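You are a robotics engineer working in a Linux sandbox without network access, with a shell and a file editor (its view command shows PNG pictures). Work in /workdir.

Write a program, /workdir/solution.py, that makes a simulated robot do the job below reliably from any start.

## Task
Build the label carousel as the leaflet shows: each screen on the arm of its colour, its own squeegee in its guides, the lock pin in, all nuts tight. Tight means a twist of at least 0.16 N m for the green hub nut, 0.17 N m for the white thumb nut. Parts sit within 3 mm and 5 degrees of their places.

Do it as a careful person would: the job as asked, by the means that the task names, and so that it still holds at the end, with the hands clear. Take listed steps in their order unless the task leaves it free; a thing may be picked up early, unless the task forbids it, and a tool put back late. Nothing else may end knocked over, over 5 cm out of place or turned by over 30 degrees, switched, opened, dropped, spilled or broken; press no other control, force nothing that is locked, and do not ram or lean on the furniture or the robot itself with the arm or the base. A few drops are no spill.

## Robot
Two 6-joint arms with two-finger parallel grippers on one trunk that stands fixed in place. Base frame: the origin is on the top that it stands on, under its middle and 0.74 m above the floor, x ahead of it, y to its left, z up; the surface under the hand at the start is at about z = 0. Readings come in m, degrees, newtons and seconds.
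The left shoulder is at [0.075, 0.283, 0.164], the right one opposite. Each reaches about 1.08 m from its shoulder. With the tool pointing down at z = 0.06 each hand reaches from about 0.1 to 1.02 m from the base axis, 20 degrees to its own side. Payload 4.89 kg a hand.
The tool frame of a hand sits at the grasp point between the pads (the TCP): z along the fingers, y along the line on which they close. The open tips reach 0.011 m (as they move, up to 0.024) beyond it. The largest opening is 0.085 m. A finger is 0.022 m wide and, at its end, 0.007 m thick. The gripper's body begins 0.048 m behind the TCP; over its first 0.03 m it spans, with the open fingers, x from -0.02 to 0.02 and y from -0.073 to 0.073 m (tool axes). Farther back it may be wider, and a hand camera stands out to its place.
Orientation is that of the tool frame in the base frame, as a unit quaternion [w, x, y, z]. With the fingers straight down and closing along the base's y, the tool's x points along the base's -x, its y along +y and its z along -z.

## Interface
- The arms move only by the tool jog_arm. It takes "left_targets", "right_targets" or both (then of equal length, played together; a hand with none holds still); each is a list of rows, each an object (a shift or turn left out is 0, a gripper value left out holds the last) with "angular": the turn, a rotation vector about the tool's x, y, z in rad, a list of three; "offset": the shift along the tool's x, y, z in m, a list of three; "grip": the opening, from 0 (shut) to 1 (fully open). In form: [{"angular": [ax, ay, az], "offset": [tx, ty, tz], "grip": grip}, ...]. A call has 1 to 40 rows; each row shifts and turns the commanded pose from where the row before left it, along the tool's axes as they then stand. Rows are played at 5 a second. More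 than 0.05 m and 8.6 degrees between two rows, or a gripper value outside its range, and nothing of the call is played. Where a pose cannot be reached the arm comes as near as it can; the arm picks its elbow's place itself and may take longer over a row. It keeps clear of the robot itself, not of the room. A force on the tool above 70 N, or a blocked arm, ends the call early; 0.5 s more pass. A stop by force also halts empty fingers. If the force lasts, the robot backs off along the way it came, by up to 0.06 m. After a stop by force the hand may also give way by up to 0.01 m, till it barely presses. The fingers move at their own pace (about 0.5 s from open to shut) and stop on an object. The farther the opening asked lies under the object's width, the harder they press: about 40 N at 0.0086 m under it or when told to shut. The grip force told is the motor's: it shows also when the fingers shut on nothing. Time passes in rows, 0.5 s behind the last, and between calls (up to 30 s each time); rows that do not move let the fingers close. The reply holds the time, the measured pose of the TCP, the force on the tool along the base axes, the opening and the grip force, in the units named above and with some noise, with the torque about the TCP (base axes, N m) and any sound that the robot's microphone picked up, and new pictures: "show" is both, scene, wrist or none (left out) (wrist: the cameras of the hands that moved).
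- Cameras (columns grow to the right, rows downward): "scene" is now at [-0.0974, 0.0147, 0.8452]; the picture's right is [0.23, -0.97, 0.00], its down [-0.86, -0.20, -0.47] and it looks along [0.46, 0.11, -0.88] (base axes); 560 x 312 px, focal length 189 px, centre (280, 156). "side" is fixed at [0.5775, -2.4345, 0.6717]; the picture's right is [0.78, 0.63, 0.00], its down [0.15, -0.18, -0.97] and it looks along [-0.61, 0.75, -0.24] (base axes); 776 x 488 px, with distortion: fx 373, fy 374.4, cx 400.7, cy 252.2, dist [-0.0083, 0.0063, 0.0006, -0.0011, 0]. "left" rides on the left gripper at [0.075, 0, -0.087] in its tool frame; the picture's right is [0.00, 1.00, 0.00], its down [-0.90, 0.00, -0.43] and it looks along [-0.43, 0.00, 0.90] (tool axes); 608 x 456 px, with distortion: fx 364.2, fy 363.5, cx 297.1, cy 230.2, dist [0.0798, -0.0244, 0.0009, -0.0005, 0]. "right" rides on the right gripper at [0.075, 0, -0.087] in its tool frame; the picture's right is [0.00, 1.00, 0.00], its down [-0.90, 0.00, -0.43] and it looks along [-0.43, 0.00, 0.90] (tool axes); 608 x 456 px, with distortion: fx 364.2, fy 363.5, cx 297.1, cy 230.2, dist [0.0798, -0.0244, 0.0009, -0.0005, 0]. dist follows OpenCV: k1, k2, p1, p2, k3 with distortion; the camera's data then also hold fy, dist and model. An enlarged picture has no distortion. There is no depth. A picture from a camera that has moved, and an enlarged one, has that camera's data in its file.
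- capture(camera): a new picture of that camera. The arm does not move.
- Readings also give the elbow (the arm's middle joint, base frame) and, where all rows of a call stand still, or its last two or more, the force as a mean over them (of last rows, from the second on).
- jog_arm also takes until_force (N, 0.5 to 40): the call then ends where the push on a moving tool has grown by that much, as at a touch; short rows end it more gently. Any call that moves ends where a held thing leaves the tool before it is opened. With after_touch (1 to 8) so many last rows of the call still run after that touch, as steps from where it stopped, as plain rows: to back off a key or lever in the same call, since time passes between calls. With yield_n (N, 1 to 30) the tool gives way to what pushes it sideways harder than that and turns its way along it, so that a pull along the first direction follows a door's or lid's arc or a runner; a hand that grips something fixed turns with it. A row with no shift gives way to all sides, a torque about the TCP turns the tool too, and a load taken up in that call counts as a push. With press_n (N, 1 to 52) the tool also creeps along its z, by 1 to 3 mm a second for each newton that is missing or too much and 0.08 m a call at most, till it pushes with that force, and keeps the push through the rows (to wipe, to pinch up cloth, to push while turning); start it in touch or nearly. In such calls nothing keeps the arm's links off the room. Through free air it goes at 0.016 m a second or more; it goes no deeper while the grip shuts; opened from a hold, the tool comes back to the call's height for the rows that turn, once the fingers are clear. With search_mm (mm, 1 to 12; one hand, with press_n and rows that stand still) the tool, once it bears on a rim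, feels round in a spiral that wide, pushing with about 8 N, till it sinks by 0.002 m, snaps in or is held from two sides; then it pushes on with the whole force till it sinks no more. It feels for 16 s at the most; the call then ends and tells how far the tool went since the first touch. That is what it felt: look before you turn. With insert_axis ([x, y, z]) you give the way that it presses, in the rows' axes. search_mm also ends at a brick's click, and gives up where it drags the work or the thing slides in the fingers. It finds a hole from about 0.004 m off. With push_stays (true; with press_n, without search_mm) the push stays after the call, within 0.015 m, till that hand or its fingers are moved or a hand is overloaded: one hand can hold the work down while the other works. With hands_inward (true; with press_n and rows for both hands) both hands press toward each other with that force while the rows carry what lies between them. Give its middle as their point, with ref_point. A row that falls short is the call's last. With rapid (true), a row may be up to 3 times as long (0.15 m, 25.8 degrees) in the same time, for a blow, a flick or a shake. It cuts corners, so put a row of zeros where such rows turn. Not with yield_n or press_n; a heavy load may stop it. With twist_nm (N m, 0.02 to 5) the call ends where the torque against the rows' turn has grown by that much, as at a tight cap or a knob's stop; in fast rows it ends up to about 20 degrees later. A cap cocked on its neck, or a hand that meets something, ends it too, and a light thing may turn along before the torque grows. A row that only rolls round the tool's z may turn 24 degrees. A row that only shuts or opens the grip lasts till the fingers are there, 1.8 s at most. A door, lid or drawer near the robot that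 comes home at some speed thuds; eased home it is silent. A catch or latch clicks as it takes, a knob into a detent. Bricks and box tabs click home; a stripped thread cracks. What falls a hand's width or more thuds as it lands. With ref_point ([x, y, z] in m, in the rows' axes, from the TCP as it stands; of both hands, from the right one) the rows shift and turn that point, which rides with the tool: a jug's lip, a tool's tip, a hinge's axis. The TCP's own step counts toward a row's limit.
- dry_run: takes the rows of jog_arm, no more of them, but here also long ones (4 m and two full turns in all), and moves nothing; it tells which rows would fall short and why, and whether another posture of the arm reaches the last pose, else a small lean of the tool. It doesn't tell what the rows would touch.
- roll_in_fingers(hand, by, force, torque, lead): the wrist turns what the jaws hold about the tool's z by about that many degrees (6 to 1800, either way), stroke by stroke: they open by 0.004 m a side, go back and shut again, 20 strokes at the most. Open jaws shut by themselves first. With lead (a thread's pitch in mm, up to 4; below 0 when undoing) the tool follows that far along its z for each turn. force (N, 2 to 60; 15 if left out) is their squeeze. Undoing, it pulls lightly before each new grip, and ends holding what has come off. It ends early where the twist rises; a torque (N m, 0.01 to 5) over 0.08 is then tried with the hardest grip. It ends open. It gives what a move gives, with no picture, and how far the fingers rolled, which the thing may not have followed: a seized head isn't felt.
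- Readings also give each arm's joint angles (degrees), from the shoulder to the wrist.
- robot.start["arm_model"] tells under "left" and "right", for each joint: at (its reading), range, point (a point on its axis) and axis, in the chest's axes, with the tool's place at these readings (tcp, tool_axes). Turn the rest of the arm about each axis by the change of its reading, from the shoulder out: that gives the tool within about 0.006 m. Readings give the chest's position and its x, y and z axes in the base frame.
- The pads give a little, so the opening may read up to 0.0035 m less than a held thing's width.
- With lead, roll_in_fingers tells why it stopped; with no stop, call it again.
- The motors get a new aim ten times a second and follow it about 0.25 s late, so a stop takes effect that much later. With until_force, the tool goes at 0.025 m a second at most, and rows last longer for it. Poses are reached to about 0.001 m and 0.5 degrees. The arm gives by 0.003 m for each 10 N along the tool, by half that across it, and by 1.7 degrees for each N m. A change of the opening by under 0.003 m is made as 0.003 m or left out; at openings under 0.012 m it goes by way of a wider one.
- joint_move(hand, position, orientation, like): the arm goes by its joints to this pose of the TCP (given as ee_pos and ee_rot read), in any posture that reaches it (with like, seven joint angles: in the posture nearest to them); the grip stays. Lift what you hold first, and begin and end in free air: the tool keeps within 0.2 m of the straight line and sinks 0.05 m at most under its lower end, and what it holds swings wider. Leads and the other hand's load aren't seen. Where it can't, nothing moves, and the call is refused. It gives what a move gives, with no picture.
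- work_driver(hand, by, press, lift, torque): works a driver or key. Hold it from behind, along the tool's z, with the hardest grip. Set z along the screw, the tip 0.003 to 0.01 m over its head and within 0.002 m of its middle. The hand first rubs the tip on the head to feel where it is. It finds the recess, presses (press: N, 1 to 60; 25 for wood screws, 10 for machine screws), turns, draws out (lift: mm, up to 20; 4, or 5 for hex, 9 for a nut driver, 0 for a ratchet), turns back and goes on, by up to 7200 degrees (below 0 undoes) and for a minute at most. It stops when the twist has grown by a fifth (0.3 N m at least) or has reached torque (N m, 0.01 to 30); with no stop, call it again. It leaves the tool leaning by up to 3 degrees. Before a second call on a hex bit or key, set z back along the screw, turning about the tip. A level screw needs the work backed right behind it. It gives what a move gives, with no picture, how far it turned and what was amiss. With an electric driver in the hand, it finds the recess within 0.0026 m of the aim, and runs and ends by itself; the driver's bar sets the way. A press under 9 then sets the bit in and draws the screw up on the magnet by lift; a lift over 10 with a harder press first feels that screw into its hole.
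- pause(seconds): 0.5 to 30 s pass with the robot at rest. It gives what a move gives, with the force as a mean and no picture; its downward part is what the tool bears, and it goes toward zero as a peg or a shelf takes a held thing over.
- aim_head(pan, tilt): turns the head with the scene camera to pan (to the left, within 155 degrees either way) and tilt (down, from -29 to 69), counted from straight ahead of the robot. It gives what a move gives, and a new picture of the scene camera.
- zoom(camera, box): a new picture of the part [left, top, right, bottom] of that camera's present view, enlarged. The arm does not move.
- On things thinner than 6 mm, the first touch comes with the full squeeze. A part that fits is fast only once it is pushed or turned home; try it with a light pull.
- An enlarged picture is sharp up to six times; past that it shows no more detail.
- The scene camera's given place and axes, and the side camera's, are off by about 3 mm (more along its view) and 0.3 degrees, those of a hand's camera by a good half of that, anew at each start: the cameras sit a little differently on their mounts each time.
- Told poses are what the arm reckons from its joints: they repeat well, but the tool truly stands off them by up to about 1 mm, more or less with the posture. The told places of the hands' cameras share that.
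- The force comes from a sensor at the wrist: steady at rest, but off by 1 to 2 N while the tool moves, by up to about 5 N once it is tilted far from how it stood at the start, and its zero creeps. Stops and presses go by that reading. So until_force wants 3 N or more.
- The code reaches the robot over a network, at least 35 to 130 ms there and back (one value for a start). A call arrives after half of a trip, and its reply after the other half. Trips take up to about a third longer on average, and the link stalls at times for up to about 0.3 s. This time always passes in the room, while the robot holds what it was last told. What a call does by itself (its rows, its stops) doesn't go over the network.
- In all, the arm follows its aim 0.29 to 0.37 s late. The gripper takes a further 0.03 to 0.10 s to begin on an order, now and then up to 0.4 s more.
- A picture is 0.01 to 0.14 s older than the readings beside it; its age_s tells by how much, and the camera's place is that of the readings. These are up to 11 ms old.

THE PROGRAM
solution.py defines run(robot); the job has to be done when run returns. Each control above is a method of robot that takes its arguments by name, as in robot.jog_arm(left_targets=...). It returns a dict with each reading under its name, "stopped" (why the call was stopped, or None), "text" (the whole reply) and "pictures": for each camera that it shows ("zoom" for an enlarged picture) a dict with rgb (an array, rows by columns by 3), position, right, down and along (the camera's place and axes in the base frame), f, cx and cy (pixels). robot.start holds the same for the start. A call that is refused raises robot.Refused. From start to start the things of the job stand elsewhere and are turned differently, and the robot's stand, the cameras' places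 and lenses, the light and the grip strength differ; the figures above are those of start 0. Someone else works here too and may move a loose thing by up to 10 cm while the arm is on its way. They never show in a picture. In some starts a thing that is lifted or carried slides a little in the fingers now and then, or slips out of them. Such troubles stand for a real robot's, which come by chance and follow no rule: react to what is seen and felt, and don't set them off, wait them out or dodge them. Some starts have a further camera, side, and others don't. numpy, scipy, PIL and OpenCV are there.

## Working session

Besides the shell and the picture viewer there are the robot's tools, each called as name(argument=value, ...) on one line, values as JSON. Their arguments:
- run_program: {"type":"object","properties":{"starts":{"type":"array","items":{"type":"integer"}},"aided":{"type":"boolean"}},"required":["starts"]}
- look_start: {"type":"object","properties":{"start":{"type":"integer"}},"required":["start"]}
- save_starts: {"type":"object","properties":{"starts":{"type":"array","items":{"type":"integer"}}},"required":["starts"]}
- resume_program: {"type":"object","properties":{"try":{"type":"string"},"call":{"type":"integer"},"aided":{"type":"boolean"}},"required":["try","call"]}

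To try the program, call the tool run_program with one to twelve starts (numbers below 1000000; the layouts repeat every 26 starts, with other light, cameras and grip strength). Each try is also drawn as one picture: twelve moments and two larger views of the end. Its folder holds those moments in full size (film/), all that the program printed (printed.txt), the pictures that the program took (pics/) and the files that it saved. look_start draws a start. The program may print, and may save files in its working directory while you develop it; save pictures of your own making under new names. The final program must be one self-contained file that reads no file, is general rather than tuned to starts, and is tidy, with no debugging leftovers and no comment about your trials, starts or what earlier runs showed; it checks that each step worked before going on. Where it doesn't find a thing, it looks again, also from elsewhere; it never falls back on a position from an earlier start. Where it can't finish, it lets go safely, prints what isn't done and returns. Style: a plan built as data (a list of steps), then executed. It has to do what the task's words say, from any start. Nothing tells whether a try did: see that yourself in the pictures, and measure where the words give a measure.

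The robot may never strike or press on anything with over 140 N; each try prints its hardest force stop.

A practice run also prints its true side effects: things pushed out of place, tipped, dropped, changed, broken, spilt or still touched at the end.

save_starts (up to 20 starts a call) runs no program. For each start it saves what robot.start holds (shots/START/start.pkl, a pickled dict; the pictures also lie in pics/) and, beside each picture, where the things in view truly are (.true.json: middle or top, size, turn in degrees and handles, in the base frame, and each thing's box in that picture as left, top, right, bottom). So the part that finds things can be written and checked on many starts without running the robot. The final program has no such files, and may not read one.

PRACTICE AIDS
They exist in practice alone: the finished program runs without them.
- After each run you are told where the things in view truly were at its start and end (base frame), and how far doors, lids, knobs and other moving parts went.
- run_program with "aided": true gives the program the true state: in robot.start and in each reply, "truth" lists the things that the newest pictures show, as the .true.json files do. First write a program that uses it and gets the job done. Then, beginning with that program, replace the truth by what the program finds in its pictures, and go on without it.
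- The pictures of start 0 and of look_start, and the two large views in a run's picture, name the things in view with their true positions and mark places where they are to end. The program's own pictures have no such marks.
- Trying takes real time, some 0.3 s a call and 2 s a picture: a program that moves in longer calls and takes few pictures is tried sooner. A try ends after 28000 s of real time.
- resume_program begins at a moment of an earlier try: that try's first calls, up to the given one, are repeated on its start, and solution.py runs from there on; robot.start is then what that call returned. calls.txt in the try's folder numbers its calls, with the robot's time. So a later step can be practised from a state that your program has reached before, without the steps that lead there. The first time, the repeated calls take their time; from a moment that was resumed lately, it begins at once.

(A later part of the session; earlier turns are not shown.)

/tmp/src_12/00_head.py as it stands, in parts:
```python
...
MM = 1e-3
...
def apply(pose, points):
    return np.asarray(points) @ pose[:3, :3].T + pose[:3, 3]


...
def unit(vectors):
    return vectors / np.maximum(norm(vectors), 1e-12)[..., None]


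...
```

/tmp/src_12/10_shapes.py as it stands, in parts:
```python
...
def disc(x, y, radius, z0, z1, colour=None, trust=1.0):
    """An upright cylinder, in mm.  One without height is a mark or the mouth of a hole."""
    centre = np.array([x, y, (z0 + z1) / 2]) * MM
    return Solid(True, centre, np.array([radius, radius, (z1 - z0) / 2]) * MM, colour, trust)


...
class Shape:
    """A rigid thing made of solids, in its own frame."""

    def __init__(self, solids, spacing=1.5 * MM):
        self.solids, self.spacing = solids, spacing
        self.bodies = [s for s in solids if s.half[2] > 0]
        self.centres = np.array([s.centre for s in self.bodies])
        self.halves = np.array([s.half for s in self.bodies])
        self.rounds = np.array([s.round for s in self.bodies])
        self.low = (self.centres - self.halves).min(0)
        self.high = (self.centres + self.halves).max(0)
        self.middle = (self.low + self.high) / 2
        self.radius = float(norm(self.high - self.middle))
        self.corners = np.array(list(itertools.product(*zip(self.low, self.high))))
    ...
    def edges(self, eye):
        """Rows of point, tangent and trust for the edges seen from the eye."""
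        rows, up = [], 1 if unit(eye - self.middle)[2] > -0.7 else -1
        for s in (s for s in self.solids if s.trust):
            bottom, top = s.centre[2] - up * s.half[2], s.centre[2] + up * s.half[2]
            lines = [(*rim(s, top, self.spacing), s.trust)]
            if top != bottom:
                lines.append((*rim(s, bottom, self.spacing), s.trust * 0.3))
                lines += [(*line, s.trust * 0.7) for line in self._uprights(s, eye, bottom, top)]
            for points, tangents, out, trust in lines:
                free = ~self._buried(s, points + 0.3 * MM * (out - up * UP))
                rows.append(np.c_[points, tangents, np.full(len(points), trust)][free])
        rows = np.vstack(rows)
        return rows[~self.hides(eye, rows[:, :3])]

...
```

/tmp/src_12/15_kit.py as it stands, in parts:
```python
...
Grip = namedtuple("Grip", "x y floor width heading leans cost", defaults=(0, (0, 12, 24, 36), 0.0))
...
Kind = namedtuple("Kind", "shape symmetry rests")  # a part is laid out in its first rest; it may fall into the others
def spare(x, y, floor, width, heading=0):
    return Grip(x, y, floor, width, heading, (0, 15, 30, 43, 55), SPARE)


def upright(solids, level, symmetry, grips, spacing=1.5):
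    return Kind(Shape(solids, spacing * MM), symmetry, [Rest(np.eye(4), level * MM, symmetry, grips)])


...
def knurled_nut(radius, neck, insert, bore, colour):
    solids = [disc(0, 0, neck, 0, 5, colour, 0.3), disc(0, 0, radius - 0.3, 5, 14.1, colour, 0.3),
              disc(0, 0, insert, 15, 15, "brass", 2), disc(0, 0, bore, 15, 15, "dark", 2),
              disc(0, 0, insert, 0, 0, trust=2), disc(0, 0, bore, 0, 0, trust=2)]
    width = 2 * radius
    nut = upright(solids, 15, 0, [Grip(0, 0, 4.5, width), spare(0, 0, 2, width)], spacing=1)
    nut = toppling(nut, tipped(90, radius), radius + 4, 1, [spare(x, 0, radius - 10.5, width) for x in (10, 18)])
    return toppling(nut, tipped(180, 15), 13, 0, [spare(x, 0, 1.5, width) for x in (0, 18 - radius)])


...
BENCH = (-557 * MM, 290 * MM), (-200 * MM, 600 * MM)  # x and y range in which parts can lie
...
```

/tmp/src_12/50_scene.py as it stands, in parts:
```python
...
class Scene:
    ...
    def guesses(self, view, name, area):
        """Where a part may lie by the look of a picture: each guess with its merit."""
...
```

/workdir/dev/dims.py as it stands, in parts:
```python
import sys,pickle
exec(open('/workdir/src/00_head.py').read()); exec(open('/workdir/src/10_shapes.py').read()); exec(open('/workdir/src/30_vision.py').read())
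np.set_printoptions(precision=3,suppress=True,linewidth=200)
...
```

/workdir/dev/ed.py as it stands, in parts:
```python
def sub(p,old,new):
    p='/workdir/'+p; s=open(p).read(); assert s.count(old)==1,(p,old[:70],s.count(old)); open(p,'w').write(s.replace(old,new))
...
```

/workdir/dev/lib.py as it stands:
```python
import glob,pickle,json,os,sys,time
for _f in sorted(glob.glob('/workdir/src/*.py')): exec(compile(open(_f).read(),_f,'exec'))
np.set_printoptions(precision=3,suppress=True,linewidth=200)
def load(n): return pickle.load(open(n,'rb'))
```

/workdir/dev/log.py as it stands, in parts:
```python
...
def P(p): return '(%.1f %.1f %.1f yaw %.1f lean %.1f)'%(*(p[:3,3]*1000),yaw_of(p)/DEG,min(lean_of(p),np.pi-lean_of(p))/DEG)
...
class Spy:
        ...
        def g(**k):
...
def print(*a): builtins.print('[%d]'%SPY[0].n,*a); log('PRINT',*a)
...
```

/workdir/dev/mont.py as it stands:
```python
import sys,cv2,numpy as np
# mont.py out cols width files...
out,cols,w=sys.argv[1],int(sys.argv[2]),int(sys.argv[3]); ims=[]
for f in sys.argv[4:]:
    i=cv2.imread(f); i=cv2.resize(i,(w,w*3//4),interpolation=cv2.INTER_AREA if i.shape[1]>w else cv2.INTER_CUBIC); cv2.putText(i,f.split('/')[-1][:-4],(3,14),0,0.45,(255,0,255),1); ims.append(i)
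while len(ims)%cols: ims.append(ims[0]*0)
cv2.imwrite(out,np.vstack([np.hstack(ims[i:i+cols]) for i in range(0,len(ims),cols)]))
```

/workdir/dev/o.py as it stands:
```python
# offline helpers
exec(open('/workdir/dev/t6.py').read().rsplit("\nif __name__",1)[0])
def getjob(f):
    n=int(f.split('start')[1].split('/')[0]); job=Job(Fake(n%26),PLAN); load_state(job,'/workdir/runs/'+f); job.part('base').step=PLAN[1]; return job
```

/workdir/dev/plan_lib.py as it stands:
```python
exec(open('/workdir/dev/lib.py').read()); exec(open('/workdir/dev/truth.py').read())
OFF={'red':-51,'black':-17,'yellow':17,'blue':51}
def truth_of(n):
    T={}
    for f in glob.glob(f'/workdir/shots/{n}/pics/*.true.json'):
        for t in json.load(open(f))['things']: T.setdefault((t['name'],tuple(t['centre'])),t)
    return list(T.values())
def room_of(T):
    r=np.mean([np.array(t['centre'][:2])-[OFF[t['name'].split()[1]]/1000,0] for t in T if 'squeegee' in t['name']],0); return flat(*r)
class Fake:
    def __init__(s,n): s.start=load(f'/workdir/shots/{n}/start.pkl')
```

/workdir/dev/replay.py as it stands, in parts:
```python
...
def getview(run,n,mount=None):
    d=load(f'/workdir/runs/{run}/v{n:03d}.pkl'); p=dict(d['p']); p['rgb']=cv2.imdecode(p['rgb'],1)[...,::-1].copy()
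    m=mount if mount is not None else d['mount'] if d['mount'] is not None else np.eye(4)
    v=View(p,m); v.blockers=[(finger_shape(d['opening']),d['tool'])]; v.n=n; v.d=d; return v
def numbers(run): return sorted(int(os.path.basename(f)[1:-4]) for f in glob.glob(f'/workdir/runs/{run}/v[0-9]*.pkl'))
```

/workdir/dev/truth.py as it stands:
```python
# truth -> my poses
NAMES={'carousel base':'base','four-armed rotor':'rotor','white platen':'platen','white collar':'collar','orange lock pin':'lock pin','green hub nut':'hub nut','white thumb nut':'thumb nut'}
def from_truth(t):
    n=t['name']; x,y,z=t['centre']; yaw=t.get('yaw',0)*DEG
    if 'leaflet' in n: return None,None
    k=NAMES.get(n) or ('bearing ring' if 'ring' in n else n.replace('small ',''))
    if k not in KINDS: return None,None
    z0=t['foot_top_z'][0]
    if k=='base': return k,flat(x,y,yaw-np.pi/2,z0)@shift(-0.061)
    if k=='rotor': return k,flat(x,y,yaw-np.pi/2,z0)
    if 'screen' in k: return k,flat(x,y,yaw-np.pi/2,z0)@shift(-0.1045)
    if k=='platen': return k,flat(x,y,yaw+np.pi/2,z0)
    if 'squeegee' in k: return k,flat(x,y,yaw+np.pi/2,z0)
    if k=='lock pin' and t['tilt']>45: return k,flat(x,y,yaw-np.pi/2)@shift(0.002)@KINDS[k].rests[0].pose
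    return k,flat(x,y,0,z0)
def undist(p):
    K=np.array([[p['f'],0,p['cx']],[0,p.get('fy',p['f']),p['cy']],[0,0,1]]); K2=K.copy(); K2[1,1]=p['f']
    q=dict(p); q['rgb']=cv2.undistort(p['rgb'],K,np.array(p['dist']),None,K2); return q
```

```bash
cd /workdir; ls runs/035_start138 | grep -v "^o[0-9]\|^v[0-9]"; cat dev/replay.py dev/inj.py; python dev/mont.py /tmp/m.png 4 400 runs/035_start138/o414_hub_nut.jpg runs/035_start138/o421_hub_nut.jpg runs/035_start138/o370_hub_nut.jpg runs/035_start138/o252_hub_nut.jpg runs/035_start131/o318_hub_nut.jpg runs/035_start131/o361_hub_nut.jpg runs/035_start131/o483_hub_nut.jpg runs/035_start139/o229_hub_nut.jpg; for s in 130 134 140; do echo == $s; grep -n "INJ\|PRINT\|STATE\|WAY\|check thumb.*OK" runs/035_start$s/log.txt | tail -42 | cut -c1-150 ; done
```

```text
calls.txt
film
film.png
log.txt
pics
printed.txt
solution.py
state_0.pkl
state_1.pkl
state_2.pkl
state_3.pkl
state_4.pkl
state_5.pkl
state_6.pkl
state_7.pkl
state_end.pkl
exec(open('/workdir/dev/plan_lib.py').read())
_l=open('/workdir/dev/log.py').read()
exec(_l.split('class Spy')[0]); exec('def load_state'+_l.split('def load_state')[1].split('def resumed')[0]); exec('def overlay'+_l.split('def overlay')[1].split('def note')[0].replace("'o%03d","'/tmp/o%03d"))
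def getview(run,n,mount=None):
    d=load(f'/workdir/runs/{run}/v{n:03d}.pkl'); p=dict(d['p']); p['rgb']=cv2.imdecode(p['rgb'],1)[...,::-1].copy()
    m=mount if mount is not None else d['mount'] if d['mount'] is not None else np.eye(4)
    v=View(p,m); v.blockers=[(finger_shape(d['opening']),d['tool'])]; v.n=n; v.d=d; return v
def numbers(run): return sorted(int(os.path.basename(f)[1:-4]) for f in glob.glob(f'/workdir/runs/{run}/v[0-9]*.pkl'))
# practice only: drop parts on purpose to exercise the recovery
RNG=np.random.default_rng(int(time.time()*1000)%100000); DROPS=Counter()
CHANCE=dict(ring=0.3,platen=0.2,rotor=0.5,collar=0.3,pin=0.3,nut=0.5,screen=0.15,squeegee=0.5)
def drop(arm):
    DROPS[arm.load.name]+=1; log('INJECT',arm.load.name,P(arm.pose@arm.load_pose))
    arm.grip(arm.grasp.width+12*MM); arm.rest(); arm.grip(arm.grasp.width-10*MM); raise Trouble('injected drop')
_take=Carrier.take
def take(self,way):
    _take(self,way); name=way.part.name
    if DROPS[name]<(3 if name=='thumb nut' else 1) and RNG.random()<CHANCE[name.split()[-1]]:
        way.arm.glide(backed(way.arm.pose,-0.008,way.grasp.slant)@turn('y',RNG.uniform(-0.15,0.15))@turn('x',RNG.uniform(-0.05,0.05))); drop(way.arm)
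Carrier.take=take
== 130
248:[470 t833 c118] WAY thumb nut right cost 0.08 pick (184.1 195.2 28.3 yaw 165.0 lean 0.0) place (339.7 260.0 106.3 yaw -119.1 lean 0.0)
250:[474 t854 c118]   check thumb nut (183.9 196.6 -0.0 yaw -15.0 lean 0.0) score 0.96 n 130 col 0.70 OK
266:[521 t981 c119] STATE 13
267:[521 t981 c119] WAY thumb nut right cost 0.04 pick (438.8 59.6 28.3 yaw -75.0 lean 0.0) place (400.9 199.9 106.3 yaw -133.6 lean 0.0)
269:[525 t988 c119]   check thumb nut (438.7 60.7 -0.0 yaw 105.0 lean 0.0) score 0.96 n 129 col 0.60 OK
285:[572 t1113 c120] STATE 14
286:[572 t1113 c120] WAY thumb nut right cost 0.58 pick (122.2 -59.2 28.3 yaw -75.0 lean 0.0) place (459.7 261.4 106.3 yaw -134.3 lean 0.0)
288:[576 t1120 c120]   check thumb nut (122.0 -57.4 -0.0 yaw 105.0 lean 0.0) score 0.96 n 130 col 0.67 OK
304:[622 t1257 c123] STATE 15
305:[622 t1257 c124] WAY thumb nut left cost 1.52 pick (474.3 -134.3 54.9 yaw 94.5 lean 5.7) place (289.7 46.5 27.4 yaw 90.0 lean 15.0)
308:[629 t1274 c127]   check thumb nut (476.9 -114.6 43.8 yaw -86.3 lean 74.1) score 0.75 n 153 col 0.30 OK
309:[629 t1274 c127] PRINT screw on thumb nut (black screen): the thumb nut has moved
310:[629 t1274 c128] WAY thumb nut left cost 2.16 pick (476.9 -139.0 63.3 yaw 91.4 lean 39.2) place (317.7 20.5 28.8 yaw 180.0 lean 35.0)
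313:[633 t1283 c129] PRINT screw on thumb nut (black screen): the thumb nut is not where it was
315:[638 t1295 c139]   check thumb nut (421.7 -118.7 31.7 yaw -88.1 lean 78.8) score 0.80 n 128 col 0.56 OK
316:[638 t1295 c139] PRINT screw on thumb nut (black screen): the thumb nut cannot be reached
322:[645 t1308 c157]   check thumb nut (361.8 -191.0 33.4 yaw -94.2 lean 69.7) score 0.72 n 108 col 0.56 OK
325:[645 t1308 c162] PRINT screw on thumb nut (black screen): the thumb nut cannot be reached
328:[651 t1342 c176]   check thumb nut (409.8 -195.5 33.4 yaw -89.7 lean 84.3) score 0.75 n 138 col 0.56 OK
329:[651 t1342 c176] PRINT screw on thumb nut (black screen): the thumb nut cannot be reached
333:[657 t1366 c191]   check thumb nut (459.3 -213.8 34.8 yaw -89.0 lean 85.7) score 0.83 n 121 col 0.53 OK
335:[657 t1366 c192] PRINT screw on thumb nut (black screen): the thumb nut cannot be reached
337:[661 t1386 c202]   check thumb nut (471.8 -117.9 33.5 yaw -85.9 lean 79.4) score 0.76 n 123 col 0.48 OK
338:[661 t1386 c203] PRINT screw on thumb nut (black screen): the thumb nut cannot be reached
340:[665 t1404 c212]   check thumb nut (432.1 -195.7 37.2 yaw -90.0 lean 83.7) score 0.77 n 157 col 0.58 OK
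341:[665 t1404 c214]   check thumb nut (442.3 -195.6 37.7 yaw -91.5 lean 83.8) score 0.75 n 152 col 0.58 OK
342:[665 t1404 c215] WAY thumb nut right cost 4.14 pick (432.1 -217.9 55.4 yaw -90.0 lean 23.7) place (263.4 12.4 24.1 yaw 150.0 lean 60.0)
346:[672 t1428 c218] PRINT screw on thumb nut (black screen): the thumb nut is not where it was
348:[677 t1438 c227]   check thumb nut (367.3 -196.1 37.2 yaw -90.6 lean 86.2) score 0.80 n 172 col 0.41 OK
349:[677 t1438 c230]   check thumb nut (362.4 -211.1 33.3 yaw 87.1 lean 89.7) score 0.82 n 100 col 0.30 OK
350:[677 t1438 c230] PRINT screw on thumb nut (black screen): the thumb nut cannot be reached
354:[682 t1455 c243]   check thumb nut (466.7 -194.5 33.6 yaw -91.0 lean 83.8) score 0.86 n 168 col 0.04 OK
355:[682 t1455 c243] PRINT screw on thumb nut (black screen): the thumb nut cannot be reached
365:[693 t1473 c265]   check thumb nut (653.8 -86.9 15.0 yaw -180.0 lean 0.0) score 0.78 n 114 col 0.13 OK
366:[693 t1473 c266]   check thumb nut (653.8 -86.9 -0.0 yaw -0.0 lean 0.0) score 0.94 n 123 col 0.40 OK
367:[693 t1473 c266] WAY thumb nut right cost 0.15 pick (653.8 -86.9 28.3 yaw 120.0 lean 0.0) place (399.3 320.2 106.3 yaw -164.0 lean 0.0)
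369:[697 t1503 c266]   check thumb nut (653.8 -87.4 -0.0 yaw -60.0 lean 0.0) score 0.96 n 130 col 0.70 OK
371:[705 t1516 c266] INJECT thumb nut (653.6 -83.2 62.6 yaw -60.4 lean 8.5)
372:[708 t1520 c266] PRINT screw on thumb nut (black screen): injected drop
373:[708 t1520 c266] PRINT screw on thumb nut (black screen): the thumb nut is not in the fingers
374:[708 t1520 c266] PRINT FAILED 15 thumb nut
375:[708 t1520 c266] STATE end
== 134
516:[562 t1001 c154] WAY thumb nut left cost 0.19 pick (249.4 -61.0 28.3 yaw 135.0 lean 0.0) place (349.0 260.7 106.3 yaw 135.8 lean 0.0)
520:[566 t1017 c155]   check thumb nut (248.7 -60.0 -0.0 yaw -45.0 lean 0.0) score 0.95 n 128 col 0.69 OK
529:[574 t1029 c155] INJECT thumb nut (248.0 -60.3 61.9 yaw -45.1 lean 3.2)
533:[577 t1032 c155] PRINT screw on thumb nut (yellow screen): injected drop
534:[577 t1032 c155] PRINT screw on thumb nut (yellow screen): the thumb nut is not in the fingers
538:[582 t1038 c165]   check thumb nut (467.6 -159.5 33.8 yaw -89.6 lean 88.5) score 0.80 n 146 col 0.51 OK
539:[582 t1038 c169]   check thumb nut (464.9 -174.3 39.9 yaw -90.8 lean 87.7) score 0.72 n 163 col 0.56 OK
540:[582 t1038 c169] WAY thumb nut left cost 0.29 pick (198.1 -124.9 28.3 yaw 45.0 lean 0.0) place (349.0 260.7 106.3 yaw -149.2 lean 0.0)
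544:[586 t1058 c169]   check thumb nut (198.1 -124.1 -0.1 yaw -135.0 lean 0.0) score 0.94 n 127 col 1.08 OK
598:[631 t1191 c170] STATE 13
599:[631 t1191 c171] WAY thumb nut left cost 1.42 pick (569.8 -14.9 66.4 yaw 179.6 lean 4.3) place (289.9 57.9 25.3 yaw 90.0 lean 0.0)
604:[635 t1198 c173] PRINT screw on thumb nut (red screen): the thumb nut is not where it was
609:[641 t1205 c182]   check thumb nut (571.8 -30.0 37.4 yaw -0.4 lean 89.4) score 0.88 n 190 col 1.37 OK
610:[641 t1205 c182] PRINT screw on thumb nut (red screen): the thumb nut cannot be reached
614:[646 t1219 c192]   check thumb nut (526.3 221.9 12.0 yaw 134.5 lean 90.0) score 0.83 n 102 col 0.40 OK
617:[646 t1219 c198] PRINT screw on thumb nut (red screen): the thumb nut cannot be reached
620:[650 t1238 c210]   check thumb nut (472.6 -210.0 42.0 yaw -90.2 lean 90.0) score 0.74 n 101 col 0.42 OK
621:[650 t1238 c211] WAY thumb nut left cost 3.27 pick (473.0 -183.3 56.5 yaw -90.9 lean 43.0) place (275.5 60.8 26.7 yaw 180.0 lean 47.0)
625:[654 t1253 c213]   check thumb nut (476.6 -209.1 25.6 yaw -89.8 lean 88.7) score 0.80 n 36 col 0.84 OK
626:[654 t1253 c213] PRINT screw on thumb nut (red screen): the thumb nut has moved
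627:[654 t1253 c213] PRINT screw on thumb nut (red screen): the thumb nut cannot be reached
632:[660 t1269 c224]   check thumb nut (469.5 -100.4 37.1 yaw 87.1 lean 83.3) score 0.71 n 148 col 0.35 OK
633:[660 t1269 c224] PRINT screw on thumb nut (red screen): the thumb nut cannot be reached
636:[664 t1287 c237]   check thumb nut (676.9 50.7 12.3 yaw 93.7 lean 83.5) score 0.74 n 157 col 0.35 OK
637:[664 t1287 c237] PRINT screw on thumb nut (red screen): the thumb nut cannot be reached
640:[668 t1306 c247]   check thumb nut (472.9 -115.8 35.4 yaw -86.6 lean 80.5) score 0.78 n 125 col 0.56 OK
641:[668 t1306 c247] PRINT screw on thumb nut (red screen): the thumb nut cannot be reached
645:[673 t1326 c260]   check thumb nut (469.1 -195.0 36.8 yaw -90.3 lean 83.9) score 0.78 n 160 col 0.56 OK
646:[673 t1326 c262]   check thumb nut (470.1 -209.3 40.3 yaw -85.7 lean 85.1) score 0.69 n 97 col 0.28 OK
647:[673 t1326 c263] WAY thumb nut left cost 2.53 pick (469.0 -214.1 54.3 yaw -90.2 lean 8.9) place (277.9 27.8 27.4 yaw 150.0 lean 15.0)
652:[677 t1350 c266] PRINT screw on thumb nut (red screen): the thumb nut is not where it was
657:[683 t1359 c280]   check thumb nut (363.9 -208.5 42.0 yaw -89.7 lean 90.0) score 0.76 n 111 col 0.47 OK
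658:[683 t1359 c284]   check thumb nut (366.1 -193.6 42.0 yaw -91.9 lean 90.0) score 0.74 n 125 col 0.56 OK
660:[683 t1359 c286] WAY thumb nut right cost 3.33 pick (363.6 -181.8 56.4 yaw 90.6 lean 43.0) place (302.4 -26.4 26.7 yaw 150.0 lean 47.0)
667:[689 t1391 c289] PRINT screw on thumb nut (red screen): the thumb nut is not where it was
671:[694 t1401 c298]   check thumb nut (466.0 -158.4 35.8 yaw -90.4 lean 87.4) score 0.82 n 166 col 0.38 OK
672:[694 t1401 c299] PRINT screw on thumb nut (red screen): the thumb nut cannot be reached
679:[701 t1419 c317]   check thumb nut (480.8 -187.8 34.3 yaw -91.0 lean 70.0) score 0.79 n 159 col 0.40 OK
681:[701 t1419 c321] WAY thumb nut right cost 2.50 pick (480.8 -207.9 57.0 yaw -90.4 lean 23.0) place (297.2 48.3 26.7 yaw 120.0 lean 47.0)
686:[705 t1446 c324] PRINT screw on thumb nut (red screen): the thumb nut is not where it was
687:[705 t1446 c324] PRINT FAILED 13 thumb nut
688:[705 t1446 c324] STATE end
== 140
412:[753 t1600 c353] PRINT screw on thumb nut (red screen): injected drop
413:[753 t1600 c353] PRINT screw on thumb nut (red screen): the thumb nut is not in the fingers
418:[760 t1606 c367]   check thumb nut (53.4 190.2 -0.0 yaw -0.0 lean 0.0) score 0.94 n 124 col 0.51 OK
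419:[760 t1606 c368] WAY thumb nut right cost 0.61 pick (52.8 192.4 30.1 yaw -75.0 lean 12.0) place (250.0 183.6 30.1 yaw -90.0 lean 12.0)
421:[764 t1628 c368]   check thumb nut (53.6 190.9 -0.0 yaw 105.0 lean 0.0) score 0.96 n 130 col 0.40 OK
427:[779 t1648 c368]   check thumb nut (249.9 181.5 -0.0 yaw 90.0 lean 0.0) score 0.96 n 129 col 0.52 OK
428:[779 t1648 c368] WAY thumb nut left cost 0.85 pick (249.9 181.5 28.3 yaw 120.0 lean 0.0) place (398.7 398.6 106.3 yaw 164.2 lean 0.0)
431:[785 t1662 c369]   check thumb nut (249.1 181.6 -0.0 yaw -60.0 lean 0.0) score 0.96 n 130 col 0.81 OK
447:[831 t1786 c369] STATE 14
448:[831 t1786 c369] PRINT screw on thumb nut (blue screen): the thumb nut cannot be reached
450:[836 t1796 c378]   check thumb nut (470.9 157.3 62.0 yaw -0.1 lean 83.2) score 0.92 n 183 col 0.13 OK
451:[836 t1796 c378] PRINT screw on thumb nut (blue screen): the thumb nut cannot be reached
453:[841 t1814 c386]   check thumb nut (373.8 3.6 42.6 yaw -90.6 lean 84.5) score 0.74 n 158 col 0.51 OK
454:[841 t1814 c387] WAY thumb nut right cost 3.09 pick (373.5 -18.8 60.4 yaw -90.7 lean 24.5) place (263.5 149.1 24.1 yaw -150.0 lean 60.0)
458:[847 t1834 c389] PRINT screw on thumb nut (blue screen): the thumb nut is not where it was
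460:[852 t1843 c399]   check thumb nut (367.9 45.1 37.7 yaw -88.6 lean 77.5) score 0.75 n 123 col 0.31 OK
461:[852 t1843 c400] WAY thumb nut left cost 2.90 pick (368.0 19.7 55.8 yaw 90.5 lean 42.5) place (243.8 130.8 28.8 yaw -120.0 lean 35.0)
464:[858 t1866 c403]   check thumb nut (366.8 42.8 34.5 yaw -87.8 lean 83.1) score 0.79 n 113 col 0.53 OK
466:[864 t1877 c403] PRINT screw on thumb nut (blue screen): the thumb nut is not in the fingers
468:[869 t1883 c411]   check thumb nut (368.2 56.9 35.7 yaw -90.8 lean 88.4) score 0.81 n 172 col 1.58 OK
469:[869 t1883 c411] PRINT screw on thumb nut (blue screen): the thumb nut cannot be reached
471:[873 t1896 c420]   check thumb nut (410.9 19.9 41.7 yaw -89.1 lean 85.0) score 0.82 n 177 col 1.19 OK
472:[873 t1896 c421]   check thumb nut (401.3 19.7 39.2 yaw -90.0 lean 84.9) score 0.84 n 188 col 1.24 OK
473:[873 t1896 c421] WAY thumb nut right cost 4.04 pick (401.3 -2.9 56.9 yaw -90.1 lean 24.9) place (223.5 149.2 24.1 yaw -150.0 lean 60.0)
477:[879 t1917 c424] PRINT screw on thumb nut (blue screen): the thumb nut is not where it was
479:[884 t1930 c433]   check thumb nut (470.4 119.9 31.3 yaw -90.1 lean 75.2) score 0.84 n 143 col 0.22 OK
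480:[884 t1930 c433] PRINT screw on thumb nut (blue screen): the thumb nut cannot be reached
487:[893 t1941 c454]   check thumb nut (369.3 114.8 34.1 yaw 90.5 lean 85.4) score 0.69 n 98 col 0.31 OK
488:[893 t1941 c454] PRINT screw on thumb nut (blue screen): the thumb nut cannot be reached
490:[897 t1968 c462]   check thumb nut (470.6 4.0 30.8 yaw -90.5 lean 82.8) score 0.82 n 119 col 0.26 OK
491:[897 t1968 c463] PRINT screw on thumb nut (blue screen): the thumb nut cannot be reached
496:[903 t1983 c476]   check thumb nut (467.1 41.4 34.1 yaw -90.6 lean 88.2) score 0.82 n 149 col 0.25 OK
497:[903 t1983 c477] PRINT screw on thumb nut (blue screen): the thumb nut cannot be reached
499:[907 t2003 c488]   check thumb nut (466.2 -15.8 43.0 yaw 87.9 lean 81.3) score 0.79 n 167 col 0.67 OK
500:[907 t2003 c491]   check thumb nut (466.3 0.1 38.5 yaw 89.8 lean 80.8) score 0.77 n 160 col 0.24 OK
501:[907 t2003 c492] WAY thumb nut right cost 3.27 pick (467.0 8.4 61.3 yaw 88.1 lean 34.3) place (257.2 153.8 26.7 yaw -120.0 lean 47.0)
504:[911 t2024 c495] PRINT screw on thumb nut (blue screen): the thumb nut is not where it was
506:[916 t2036 c505]   check thumb nut (444.9 -14.3 33.7 yaw 89.7 lean 83.2) score 0.77 n 145 col 0.31 OK
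507:[916 t2036 c508]   check thumb nut (433.7 -14.4 34.7 yaw 89.7 lean 83.7) score 0.75 n 148 col 0.34 OK
508:[916 t2036 c508] PRINT screw on thumb nut (blue screen): the thumb nut cannot be reached
509:[916 t2036 c508] PRINT FAILED 14 thumb nut
510:[916 t2036 c508] STATE end
```

View /tmp/m.png

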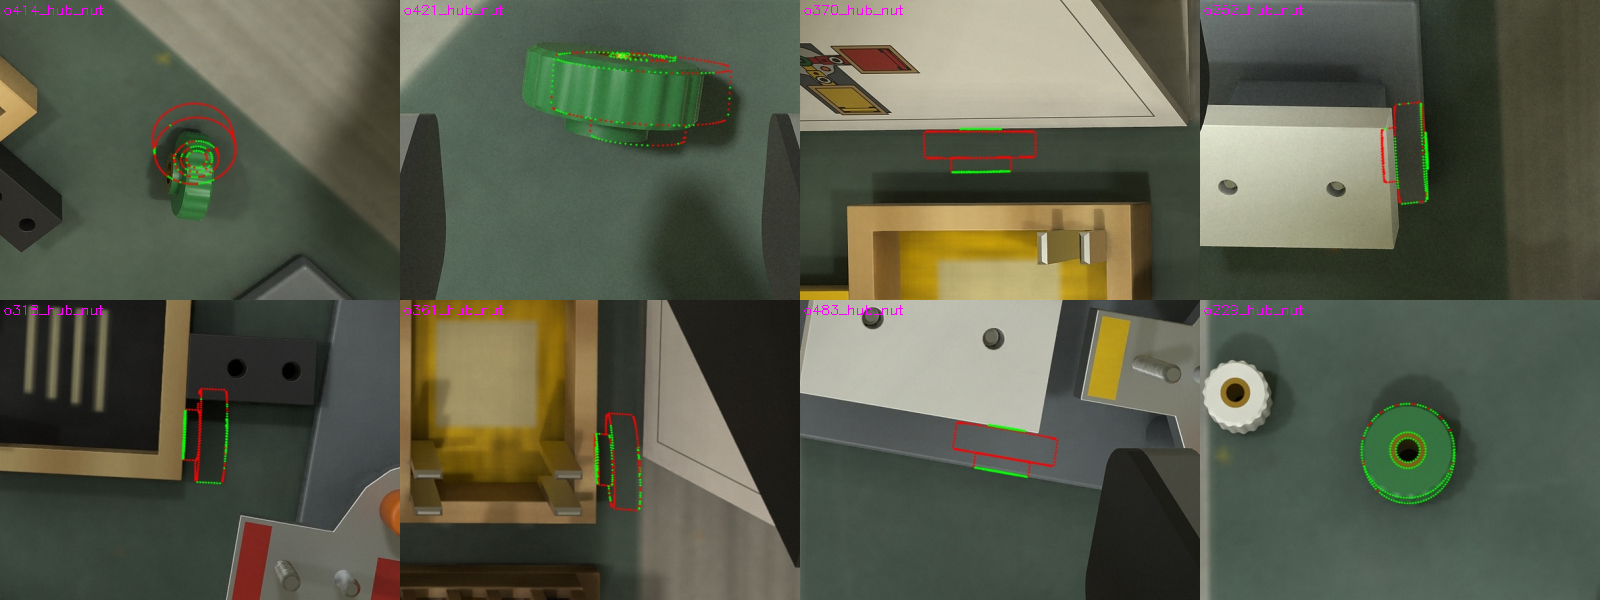

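```bash
cd /workdir; cat dev/ed.py dev/plan_lib.py; cat /tmp/a.py; for n in "hub nut" "thumb nut" "lock pin" "collar" "bearing ring" "platen" "rotor"; do echo -n "$n: "; cat runs/03[35]_*/log.txt runs/02[45]_*/log.txt | grep "check $n.*score 0.9.*OK" | sed 's/.*col //; s/ OK//' | sort -n | awk '{a[NR]=$1} END{print NR,a[1],a[int(NR/2)],a[int(NR*0.9)],a[NR-1],a[NR]}'; done
```

```text
def sub(p,old,new):
    p='/workdir/'+p; s=open(p).read(); assert s.count(old)==1,(p,old[:70],s.count(old)); open(p,'w').write(s.replace(old,new))
def between(p,a,b,new):
    p='/workdir/'+p; s=open(p).read(); assert s.count(a)==1,(p,a,s.count(a)); i=s.index(a); j=len(s) if b is None else s.index(b,i); open(p,'w').write(s[:i]+new+s[j:])
exec(open('/workdir/dev/lib.py').read()); exec(open('/workdir/dev/truth.py').read())
OFF={'red':-51,'black':-17,'yellow':17,'blue':51}
def truth_of(n):
    T={}
    for f in glob.glob(f'/workdir/shots/{n}/pics/*.true.json'):
        for t in json.load(open(f))['things']: T.setdefault((t['name'],tuple(t['centre'])),t)
    return list(T.values())
def room_of(T):
    r=np.mean([np.array(t['centre'][:2])-[OFF[t['name'].split()[1]]/1000,0] for t in T if 'squeegee' in t['name']],0); return flat(*r)
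class Fake:
    def __init__(s,n): s.start=load(f'/workdir/shots/{n}/start.pkl')
exec(open("/workdir/dev/o.py").read())
class FA:
    def __init__(s,v): s.v=v
    def look(s,p): return s.v
for run,st,name,n in (('025_start97',11,'black screen',418),('025_start97',11,'black screen',427),('033_start149',9,'red screen',365),('033_start149',10,'blue screen',402),('033_start149',11,'black screen',481),('033_start149',22,'blue squeegee',1101)):
    job=getjob(run+'/state_%d.pkl'%st); job.parts=[p for p in job.parts if p.name!=name]; job.fallen.add(name)
    area=apply(job.room, [[*corner, 0] for corner in zip(*BENCH)])[:, :2]
    t=time.time(); job.inspect(FA(getview(run,n+1)),getview(run,n),area); p=job.parts[-1]; print(run,n,p.name,P(p.pose),'%.0f'%(lean_of(p.pose)/DEG),'%.0fs'%(time.time()-t))
step=PLAN[22]; print([(round(c,1),a.side,g.width,g.slant) for c,a,g,_ in job.takings(p,job.things(p))]); print(dry(job,22))
hub nut: 63 0.41 0.64 1.00 1.40 1.43
thumb nut: 636 0.13 0.57 0.79 1.48 1.64
lock pin: 16 0.15 0.39 0.53 0.57 0.63
collar: 52 0.02 0.19 0.33 0.56 0.62
bearing ring: 58 0.05 0.35 0.52 1.10 1.30
platen: 77 0.04 0.18 0.50 0.56 0.63
rotor: 17 0.38 0.50 0.63 0.64 0.98
```

```bash
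cd /workdir; cat > /tmp/e.py <<'E'
exec(open('/workdir/dev/ed.py').read())
sub('src/10_shapes.py','''    """A rigid thing made of solids, in its own frame."""

    def __init__(self, solids, spacing=1.5 * MM):
        self.solids, self.spacing = solids, spacing
''','''    """A rigid thing made of solids, in its own frame.  Its profile, if it has one, is how it looks from the side."""

    def __init__(self, solids, spacing=1.5 * MM, profile=None):
        self.solids, self.spacing, self.profile = solids, spacing, profile
''')
sub('src/10_shapes.py','''        rows, up = [], 1 if unit(eye - self.middle)[2] > -0.7 else -1
''','''        elevation = unit(eye - self.middle)[2]
        if self.profile and abs(elevation) < 0.55:
            return self.profile.edges(eye)
        rows, up = [], 1 if elevation > -0.7 else -1
''')
sub('src/15_kit.py','''def upright(solids, level, symmetry, grips, spacing=1.5):
    return Kind(Shape(solids, spacing * MM), symmetry,''','''def upright(solids, level, symmetry, grips, spacing=1.5, profile=None):
    return Kind(Shape(solids, spacing * MM, profile), symmetry,''')
sub('src/15_kit.py','''    width = 2 * radius
    nut = upright(solids, 15, 0, [Grip(0, 0, 4.5, width), spare(0, 0, 2, width)], spacing=1)
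''','''    profile = Shape([disc(0, 0, neck, 0, 5), disc(0, 0, neck, 0, 0, trust=0.7),
                     disc(0, 0, radius - 0.3, 5, 14.5), disc(0, 0, radius - 0.3, 5, 5, trust=0.7)], MM)
    width = 2 * radius
    nut = upright(solids, 15, 0, [Grip(0, 0, 4.5, width), spare(0, 0, 2, width)], 1, profile)
''')
E
python /tmp/e.py; cat dev/lib.py; cat > /tmp/c.py <<'E'
exec(open("/workdir/dev/o.py").read())
run,st,name,a,b=sys.argv[1],sys.argv[2],sys.argv[3].replace('_',' '),int(sys.argv[4]),int(sys.argv[5])
job=getjob(run+'/state_%s.pkl'%st); job.parts=[p for p in job.parts if p.name!=name or p.step]; job.fallen.add(name)
area=apply(job.room, [[*corner, 0] for corner in zip(*BENCH)])[:, :2]
LEDGES=(0.0,)
for n in numbers(run):
    if a<=n<=b:
        v=getview(run,n)
        if v.f>500: continue
        t=time.time(); g=sorted(job.guesses(v,name,area),key=lambda g:-g[0])[:3]
        print(run[-3:],n,'%.0fs'%(time.time()-t),' | '.join('%.2f %s'%(m,P(p.pose)) for m,p in g),flush=True)
E
(python /tmp/c.py 035_start138 7 hub_nut 245 420 > /tmp/c1 & python /tmp/c.py 035_start131 7 hub_nut 298 400 > /tmp/c2 & python /tmp/c.py 035_start139 7 hub_nut 244 380 > /tmp/c3 &  python /tmp/c.py 035_start134 12 thumb_nut 577 710 > /tmp/c4 & python /tmp/c.py 035_start140 14 thumb_nut 700 910 > /tmp/c5 & wait); cat /tmp/c[1-5] | cut -c1-170; nproc
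```

```text
import glob,pickle,json,os,sys,time
for _f in sorted(glob.glob('/workdir/src/*.py')): exec(compile(open(_f).read(),_f,'exec'))
np.set_printoptions(precision=3,suppress=True,linewidth=200)
def load(n): return pickle.load(open(n,'rb'))
138 249 8s 0.69 (239.9 350.2 17.0 yaw 128.4 lean 90.0) | 0.49 (231.9 363.4 15.0 yaw 180.0 lean 0.0) | 0.40 (237.1 352.2 15.0 yaw -180.0 lean 0.0)
138 255 8s 0.55 (250.4 360.1 17.0 yaw -54.5 lean 90.0) | 0.51 (223.3 363.2 17.0 yaw -48.9 lean 90.0) | 0.46 (243.3 366.8 15.0 yaw 180.0 lean 0.0)
138 265 9s 0.51 (244.2 367.5 15.0 yaw -180.0 lean 0.0) | 0.51 (248.5 356.9 17.0 yaw -68.5 lean 90.0) | 0.45 (232.9 363.3 15.0 yaw -180.0 lean 0.0)
138 276 9s 0.54 (251.0 359.8 17.0 yaw -54.2 lean 90.0) | 0.49 (223.4 363.2 17.0 yaw -49.6 lean 90.0) | 0.46 (242.0 364.9 15.0 yaw -180.0 lean 0.0)
138 295 6s 0.30 (490.6 513.7 17.0 yaw -6.3 lean 90.0) | 0.28 (442.3 420.2 17.0 yaw -93.5 lean 90.0) | 0.24 (388.5 448.7 17.0 yaw 178.6 lean 90.0)
138 305 8s 0.71 (231.2 343.5 17.0 yaw 139.1 lean 90.0) | 0.67 (239.1 349.9 17.0 yaw 127.6 lean 90.0) | 0.46 (232.2 361.4 15.0 yaw 180.0 lean 0.0)
138 318 6s 0.57 (232.3 371.2 17.7 yaw 148.7 lean 86.7) | 0.31 (776.2 521.5 16.7 yaw -103.5 lean 86.0) | 0.29 (437.8 537.5 13.8 yaw -93.2 lean 78.6)
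138 331 5s 0.31 (316.3 513.7 26.0 yaw 88.9 lean 87.9) | 0.21 (421.9 571.7 0.0 yaw 0.0 lean 0.0) | 0.20 (390.2 552.3 16.7 yaw -92.1 lean 82.7)
138 344 5s 0.55 (236.7 354.1 15.0 yaw 180.0 lean 0.0) | 0.32 (488.5 457.7 15.0 yaw 180.0 lean 0.0) | 0.24 (488.5 457.7 0.0 yaw -0.0 lean 0.0)
138 354 4s 0.34 (486.7 449.9 15.0 yaw 180.0 lean 0.0) | 0.30 (479.5 528.0 17.0 yaw 79.8 lean 90.0) | 0.26 (456.3 489.7 -0.0 yaw 0.0 lean 0.0)
138 362 5s 0.52 (226.4 371.4 15.0 yaw -180.0 lean 0.0) | 0.51 (232.3 361.4 15.0 yaw 180.0 lean 0.0) | 0.39 (216.0 354.7 17.0 yaw -4.0 lean 90.0)
138 369 2s 0.43 (592.3 353.5 19.3 yaw 0.9 lean 89.0) | 0.21 (555.1 266.0 15.0 yaw 180.0 lean 0.0) | 0.21 (512.1 370.6 16.7 yaw -178.4 lean 82.1)
138 390 2s 0.47 (536.5 553.8 17.4 yaw -178.9 lean 87.6) | 0.36 (330.6 291.8 17.0 yaw 88.0 lean 90.0) | 0.32 (566.2 588.7 17.0 yaw 1.8 lean 90.0)
138 399 2s 0.31 (772.1 423.7 15.0 yaw 180.0 lean 0.0) | 0.18 (553.6 569.7 17.0 yaw -92.5 lean 90.0) | 0.17 (441.5 425.6 17.5 yaw 88.7 lean 85.8)
138 408 3s 0.29 (521.1 260.1 17.0 yaw -84.0 lean 90.0) | 0.21 (496.9 255.2 -0.6 yaw 0.0 lean 1.1) | 0.20 (545.1 256.6 26.0 yaw -89.0 lean 84.4)
138 413 3s 0.69 (238.1 350.4 17.0 yaw 133.9 lean 90.0) | 0.67 (231.0 343.6 16.6 yaw 136.4 lean 86.8) | 0.46 (234.9 364.6 15.0 yaw 180.0 lean 0.0)
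131 302 8s 0.60 (639.3 -98.6 15.0 yaw -180.0 lean 0.0) | 0.55 (637.1 -99.0 0.0 yaw -0.0 lean 0.0) | 0.52 (627.5 -76.9 15.7 yaw -57.9 lean 86.3)
131 309 9s 0.59 (638.0 -100.1 -0.0 yaw -0.0 lean 0.0) | 0.58 (639.8 -99.6 15.0 yaw -180.0 lean 0.0) | 0.53 (654.0 -95.8 17.0 yaw 20.5 lean 90.0)
131 317 7s 0.25 (250.1 217.2 0.0 yaw 0.0 lean 0.0) | 0.19 (224.2 362.6 17.0 yaw -150.8 lean 90.0) | 0.18 (250.2 217.3 15.0 yaw -180.0 lean 0.0)
131 333 8s 
131 339 5s 
131 348 9s 0.15 (328.3 276.0 15.0 yaw 180.0 lean 0.0)
131 352 9s 0.34 (519.5 -79.4 38.9 yaw 180.0 lean 87.3) | 0.33 (518.7 -80.4 22.4 yaw 179.9 lean 87.4) | 0.21 (366.6 201.6 17.0 yaw -15.4 lean 90.0)
131 360 6s 0.34 (285.6 236.8 17.0 yaw -99.9 lean 90.0) | 0.27 (352.4 226.5 17.0 yaw -97.5 lean 90.0) | 0.22 (333.6 253.7 1.4 yaw 0.0 lean 0.2)
131 379 4s 0.60 (637.8 -98.6 15.0 yaw -180.0 lean 0.0) | 0.56 (636.2 -98.7 0.0 yaw 0.0 lean 0.0) | 0.49 (645.9 -80.8 17.0 yaw -132.5 lean 90.0)
131 388 5s 0.30 (214.5 -30.8 18.9 yaw -61.6 lean 88.2) | 0.26 (351.3 268.9 -0.0 yaw 0.0 lean 0.0) | 0.19 (309.9 401.2 15.0 yaw -180.0 lean 0.0)
131 395 4s 0.39 (286.0 235.3 17.0 yaw 79.4 lean 90.0) | 0.37 (180.1 254.3 17.0 yaw 83.0 lean 90.0) | 0.33 (351.5 225.8 17.0 yaw -99.8 lean 90.0)
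139 248 6s 0.52 (330.7 95.7 15.0 yaw 180.0 lean 0.0) | 0.51 (350.9 107.4 17.0 yaw 31.9 lean 90.0) | 0.49 (352.6 92.4 17.4 yaw 159.6 lean 84.2)
139 261 8s 0.56 (329.4 97.5 15.0 yaw -180.0 lean 0.0) | 0.55 (328.6 96.8 -0.0 yaw 0.0 lean 0.0) | 0.49 (315.7 116.0 17.0 yaw 120.8 lean 90.0)
139 269 7s 0.61 (328.8 99.9 -0.0 yaw -0.0 lean 0.0) | 0.48 (334.2 122.6 18.8 yaw 80.1 lean 88.9) | 0.33 (154.0 246.3 17.0 yaw 87.7 lean 90.0)
139 275 11s 
139 279 8s 0.32 (149.5 223.2 17.0 yaw 86.1 lean 90.0) | 0.23 (429.0 212.5 15.0 yaw 180.0 lean 0.0) | 0.22 (567.5 334.6 17.0 yaw -92.1 lean 90.0)
139 301 8s 0.53 (331.0 96.9 -0.0 yaw 0.0 lean 0.0) | 0.52 (331.6 95.7 15.0 yaw -180.0 lean 0.0) | 0.46 (329.2 120.3 17.0 yaw -102.4 lean 90.0)
139 319 4s 
139 335 7s 0.55 (330.4 99.4 15.0 yaw 180.0 lean 0.0) | 0.55 (147.1 239.7 17.0 yaw -91.3 lean 90.0) | 0.53 (341.1 117.7 15.3 yaw -129.9 lean 84.7)
139 339 4s 0.54 (551.0 307.1 18.3 yaw 179.7 lean 84.9) | 0.49 (333.1 98.7 -0.0 yaw 0.0 lean 0.0) | 0.46 (329.4 98.8 15.0 yaw -180.0 lean 0.0)
139 352 6s 0.51 (331.5 98.2 15.0 yaw -180.0 lean 0.0) | 0.49 (277.3 214.6 17.0 yaw 94.9 lean 90.0) | 0.45 (346.4 108.0 17.0 yaw 22.5 lean 90.0)
139 357 5s 0.38 (154.3 223.7 17.0 yaw 86.3 lean 90.0) | 0.36 (567.0 333.6 14.9 yaw -91.7 lean 82.4) | 0.36 (160.1 232.5 17.6 yaw 87.7 lean 85.9)
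139 366 3s 0.49 (330.0 96.8 15.0 yaw 180.0 lean 0.0) | 0.46 (343.4 111.6 17.0 yaw -134.5 lean 90.0) | 0.42 (329.8 96.8 0.0 yaw -0.0 lean 0.0)
139 373 3s 0.29 (423.5 289.8 17.0 yaw 95.6 lean 90.0) | 0.25 (135.8 237.4 17.0 yaw 89.3 lean 90.0) | 0.19 (310.3 192.7 15.2 yaw 180.0 lean 0.6)
134 581 6s 0.51 (498.7 -128.6 12.0 yaw -178.5 lean 90.0) | 0.37 (480.6 -217.8 12.0 yaw 89.9 lean 90.0) | 0.29 (433.2 -24.7 16.8 yaw -180.0 lean 2.2)
134 639 4s 0.58 (473.4 -217.2 12.0 yaw -85.2 lean 90.0) | 0.48 (788.7 -206.1 15.0 yaw -180.0 lean 0.0) | 0.47 (393.1 270.5 12.0 yaw 85.4 lean 90.0)
134 644 4s 0.75 (540.0 209.8 10.6 yaw 139.9 lean 83.0) | 0.70 (526.6 221.3 12.0 yaw -41.2 lean 90.0) | 0.63 (349.9 -215.9 11.5 yaw -93.6 lean 88.0)
134 649 6s 0.65 (526.1 220.5 12.0 yaw 141.0 lean 90.0) | 0.63 (381.2 288.6 15.0 yaw 180.0 lean 0.0) | 0.58 (485.3 -202.2 12.0 yaw -5.5 lean 90.0)
134 659 4s 0.67 (687.4 -184.0 12.0 yaw -91.7 lean 90.0) | 0.55 (260.9 -63.5 12.0 yaw -3.4 lean 90.0)
134 663 4s 0.70 (525.7 220.9 12.0 yaw -45.5 lean 90.0) | 0.52 (398.0 233.9 12.0 yaw -178.9 lean 90.0) | 0.46 (538.7 209.8 12.0 yaw 140.2 lean 90.0)
134 667 5s 0.49 (350.6 -214.0 14.6 yaw -92.2 lean 88.0) | 0.43 (475.4 -217.5 12.0 yaw 86.1 lean 90.0) | 0.39 (493.6 -206.1 15.0 yaw 180.0 lean 0.0)
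134 672 5s 0.26 (441.3 150.6 15.0 yaw -180.0 lean 0.0) | 0.22 (243.4 -213.7 -0.0 yaw 0.0 lean 0.0)
134 681 5s 0.45 (532.8 224.0 15.0 yaw 180.0 lean 0.0) | 0.35 (538.7 206.7 -0.0 yaw 0.0 lean 0.0) | 0.32 (314.6 -50.7 15.0 yaw 180.0 lean 0.0)
134 693 4s 0.45 (296.7 -53.0 15.0 yaw -180.0 lean 0.0) | 0.35 (296.7 -53.3 0.0 yaw 0.0 lean 0.0) | 0.29 (246.5 -59.8 -0.0 yaw 0.0 lean 0.0)
134 697 5s 0.59 (295.6 -54.2 15.0 yaw 180.0 lean 0.0) | 0.53 (244.2 -60.8 15.0 yaw -180.0 lean 0.0) | 0.50 (348.7 -217.6 12.0 yaw -91.3 lean 90.0)
140 713 5s 0.50 (379.6 225.1 15.0 yaw 180.0 lean 0.0) | 0.48 (417.2 265.6 15.0 yaw 180.0 lean 0.0) | 0.47 (386.7 433.8 15.0 yaw -180.0 lean 0.0)
140 738 5s 0.51 (349.4 -17.1 12.0 yaw -95.0 lean 90.0) | 0.49 (776.4 450.5 15.0 yaw 180.0 lean 0.0) | 0.42 (471.4 -18.8 12.0 yaw 92.3 lean 90.0)
140 757 6s 0.50 (-50.1 488.6 12.0 yaw 166.6 lean 90.0) | 0.50 (46.7 -5.7 15.0 yaw 180.0 lean 0.0) | 0.31 (52.7 190.4 -0.0 yaw 0.0 lean 0.0)
140 835 5s 0.65 (390.4 486.4 15.0 yaw -180.0 lean 0.0) | 0.58 (572.3 507.2 12.0 yaw 167.6 lean 90.0) | 0.52 (390.4 486.6 -0.0 yaw 0.0 lean 0.0)
140 840 4s 0.27 (244.3 -15.7 -0.0 yaw 0.0 lean 0.0)
140 851 5s 0.52 (424.7 446.2 15.0 yaw 180.0 lean 0.0) | 0.51 (477.9 -16.5 13.5 yaw -83.4 lean 86.9) | 0.49 (381.2 223.7 15.0 yaw -180.0 lean 0.0)
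140 868 4s 0.53 (379.6 226.2 15.0 yaw 180.0 lean 0.0) | 0.42 (581.3 -8.4 12.0 yaw -179.4 lean 90.0) | 0.41 (378.6 224.3 0.0 yaw -0.0 lean 0.0)
140 872 3s 0.26 (244.3 -15.5 -0.0 yaw 0.0 lean 0.0) | 0.14 (354.7 349.1 -0.0 yaw 0.0 lean 0.0)
140 883 5s 0.44 (348.8 -11.1 15.0 yaw 180.0 lean 0.0) | 0.44 (472.9 -19.1 12.0 yaw 92.3 lean 90.0) | 0.28 (379.8 224.2 -0.0 yaw -0.0 lean 0.0)
140 887 4s 0.47 (380.0 225.3 15.0 yaw -180.0 lean 0.0) | 0.43 (378.8 223.4 0.0 yaw -0.0 lean 0.0)
140 896 4s 0.43 (380.0 224.8 15.0 yaw -180.0 lean 0.0) | 0.43 (379.8 223.0 -0.0 yaw -0.0 lean 0.0) | 0.35 (781.2 -2.5 -0.0 yaw -0.0 lean 0.0)
140 900 3s 0.48 (381.1 226.1 15.0 yaw 180.0 lean 0.0) | 0.40 (380.1 224.2 0.0 yaw -0.0 lean 0.0)
140 906 2s 0.14 (387.1 136.4 0.0 yaw -0.0 lean 0.0)
2
```

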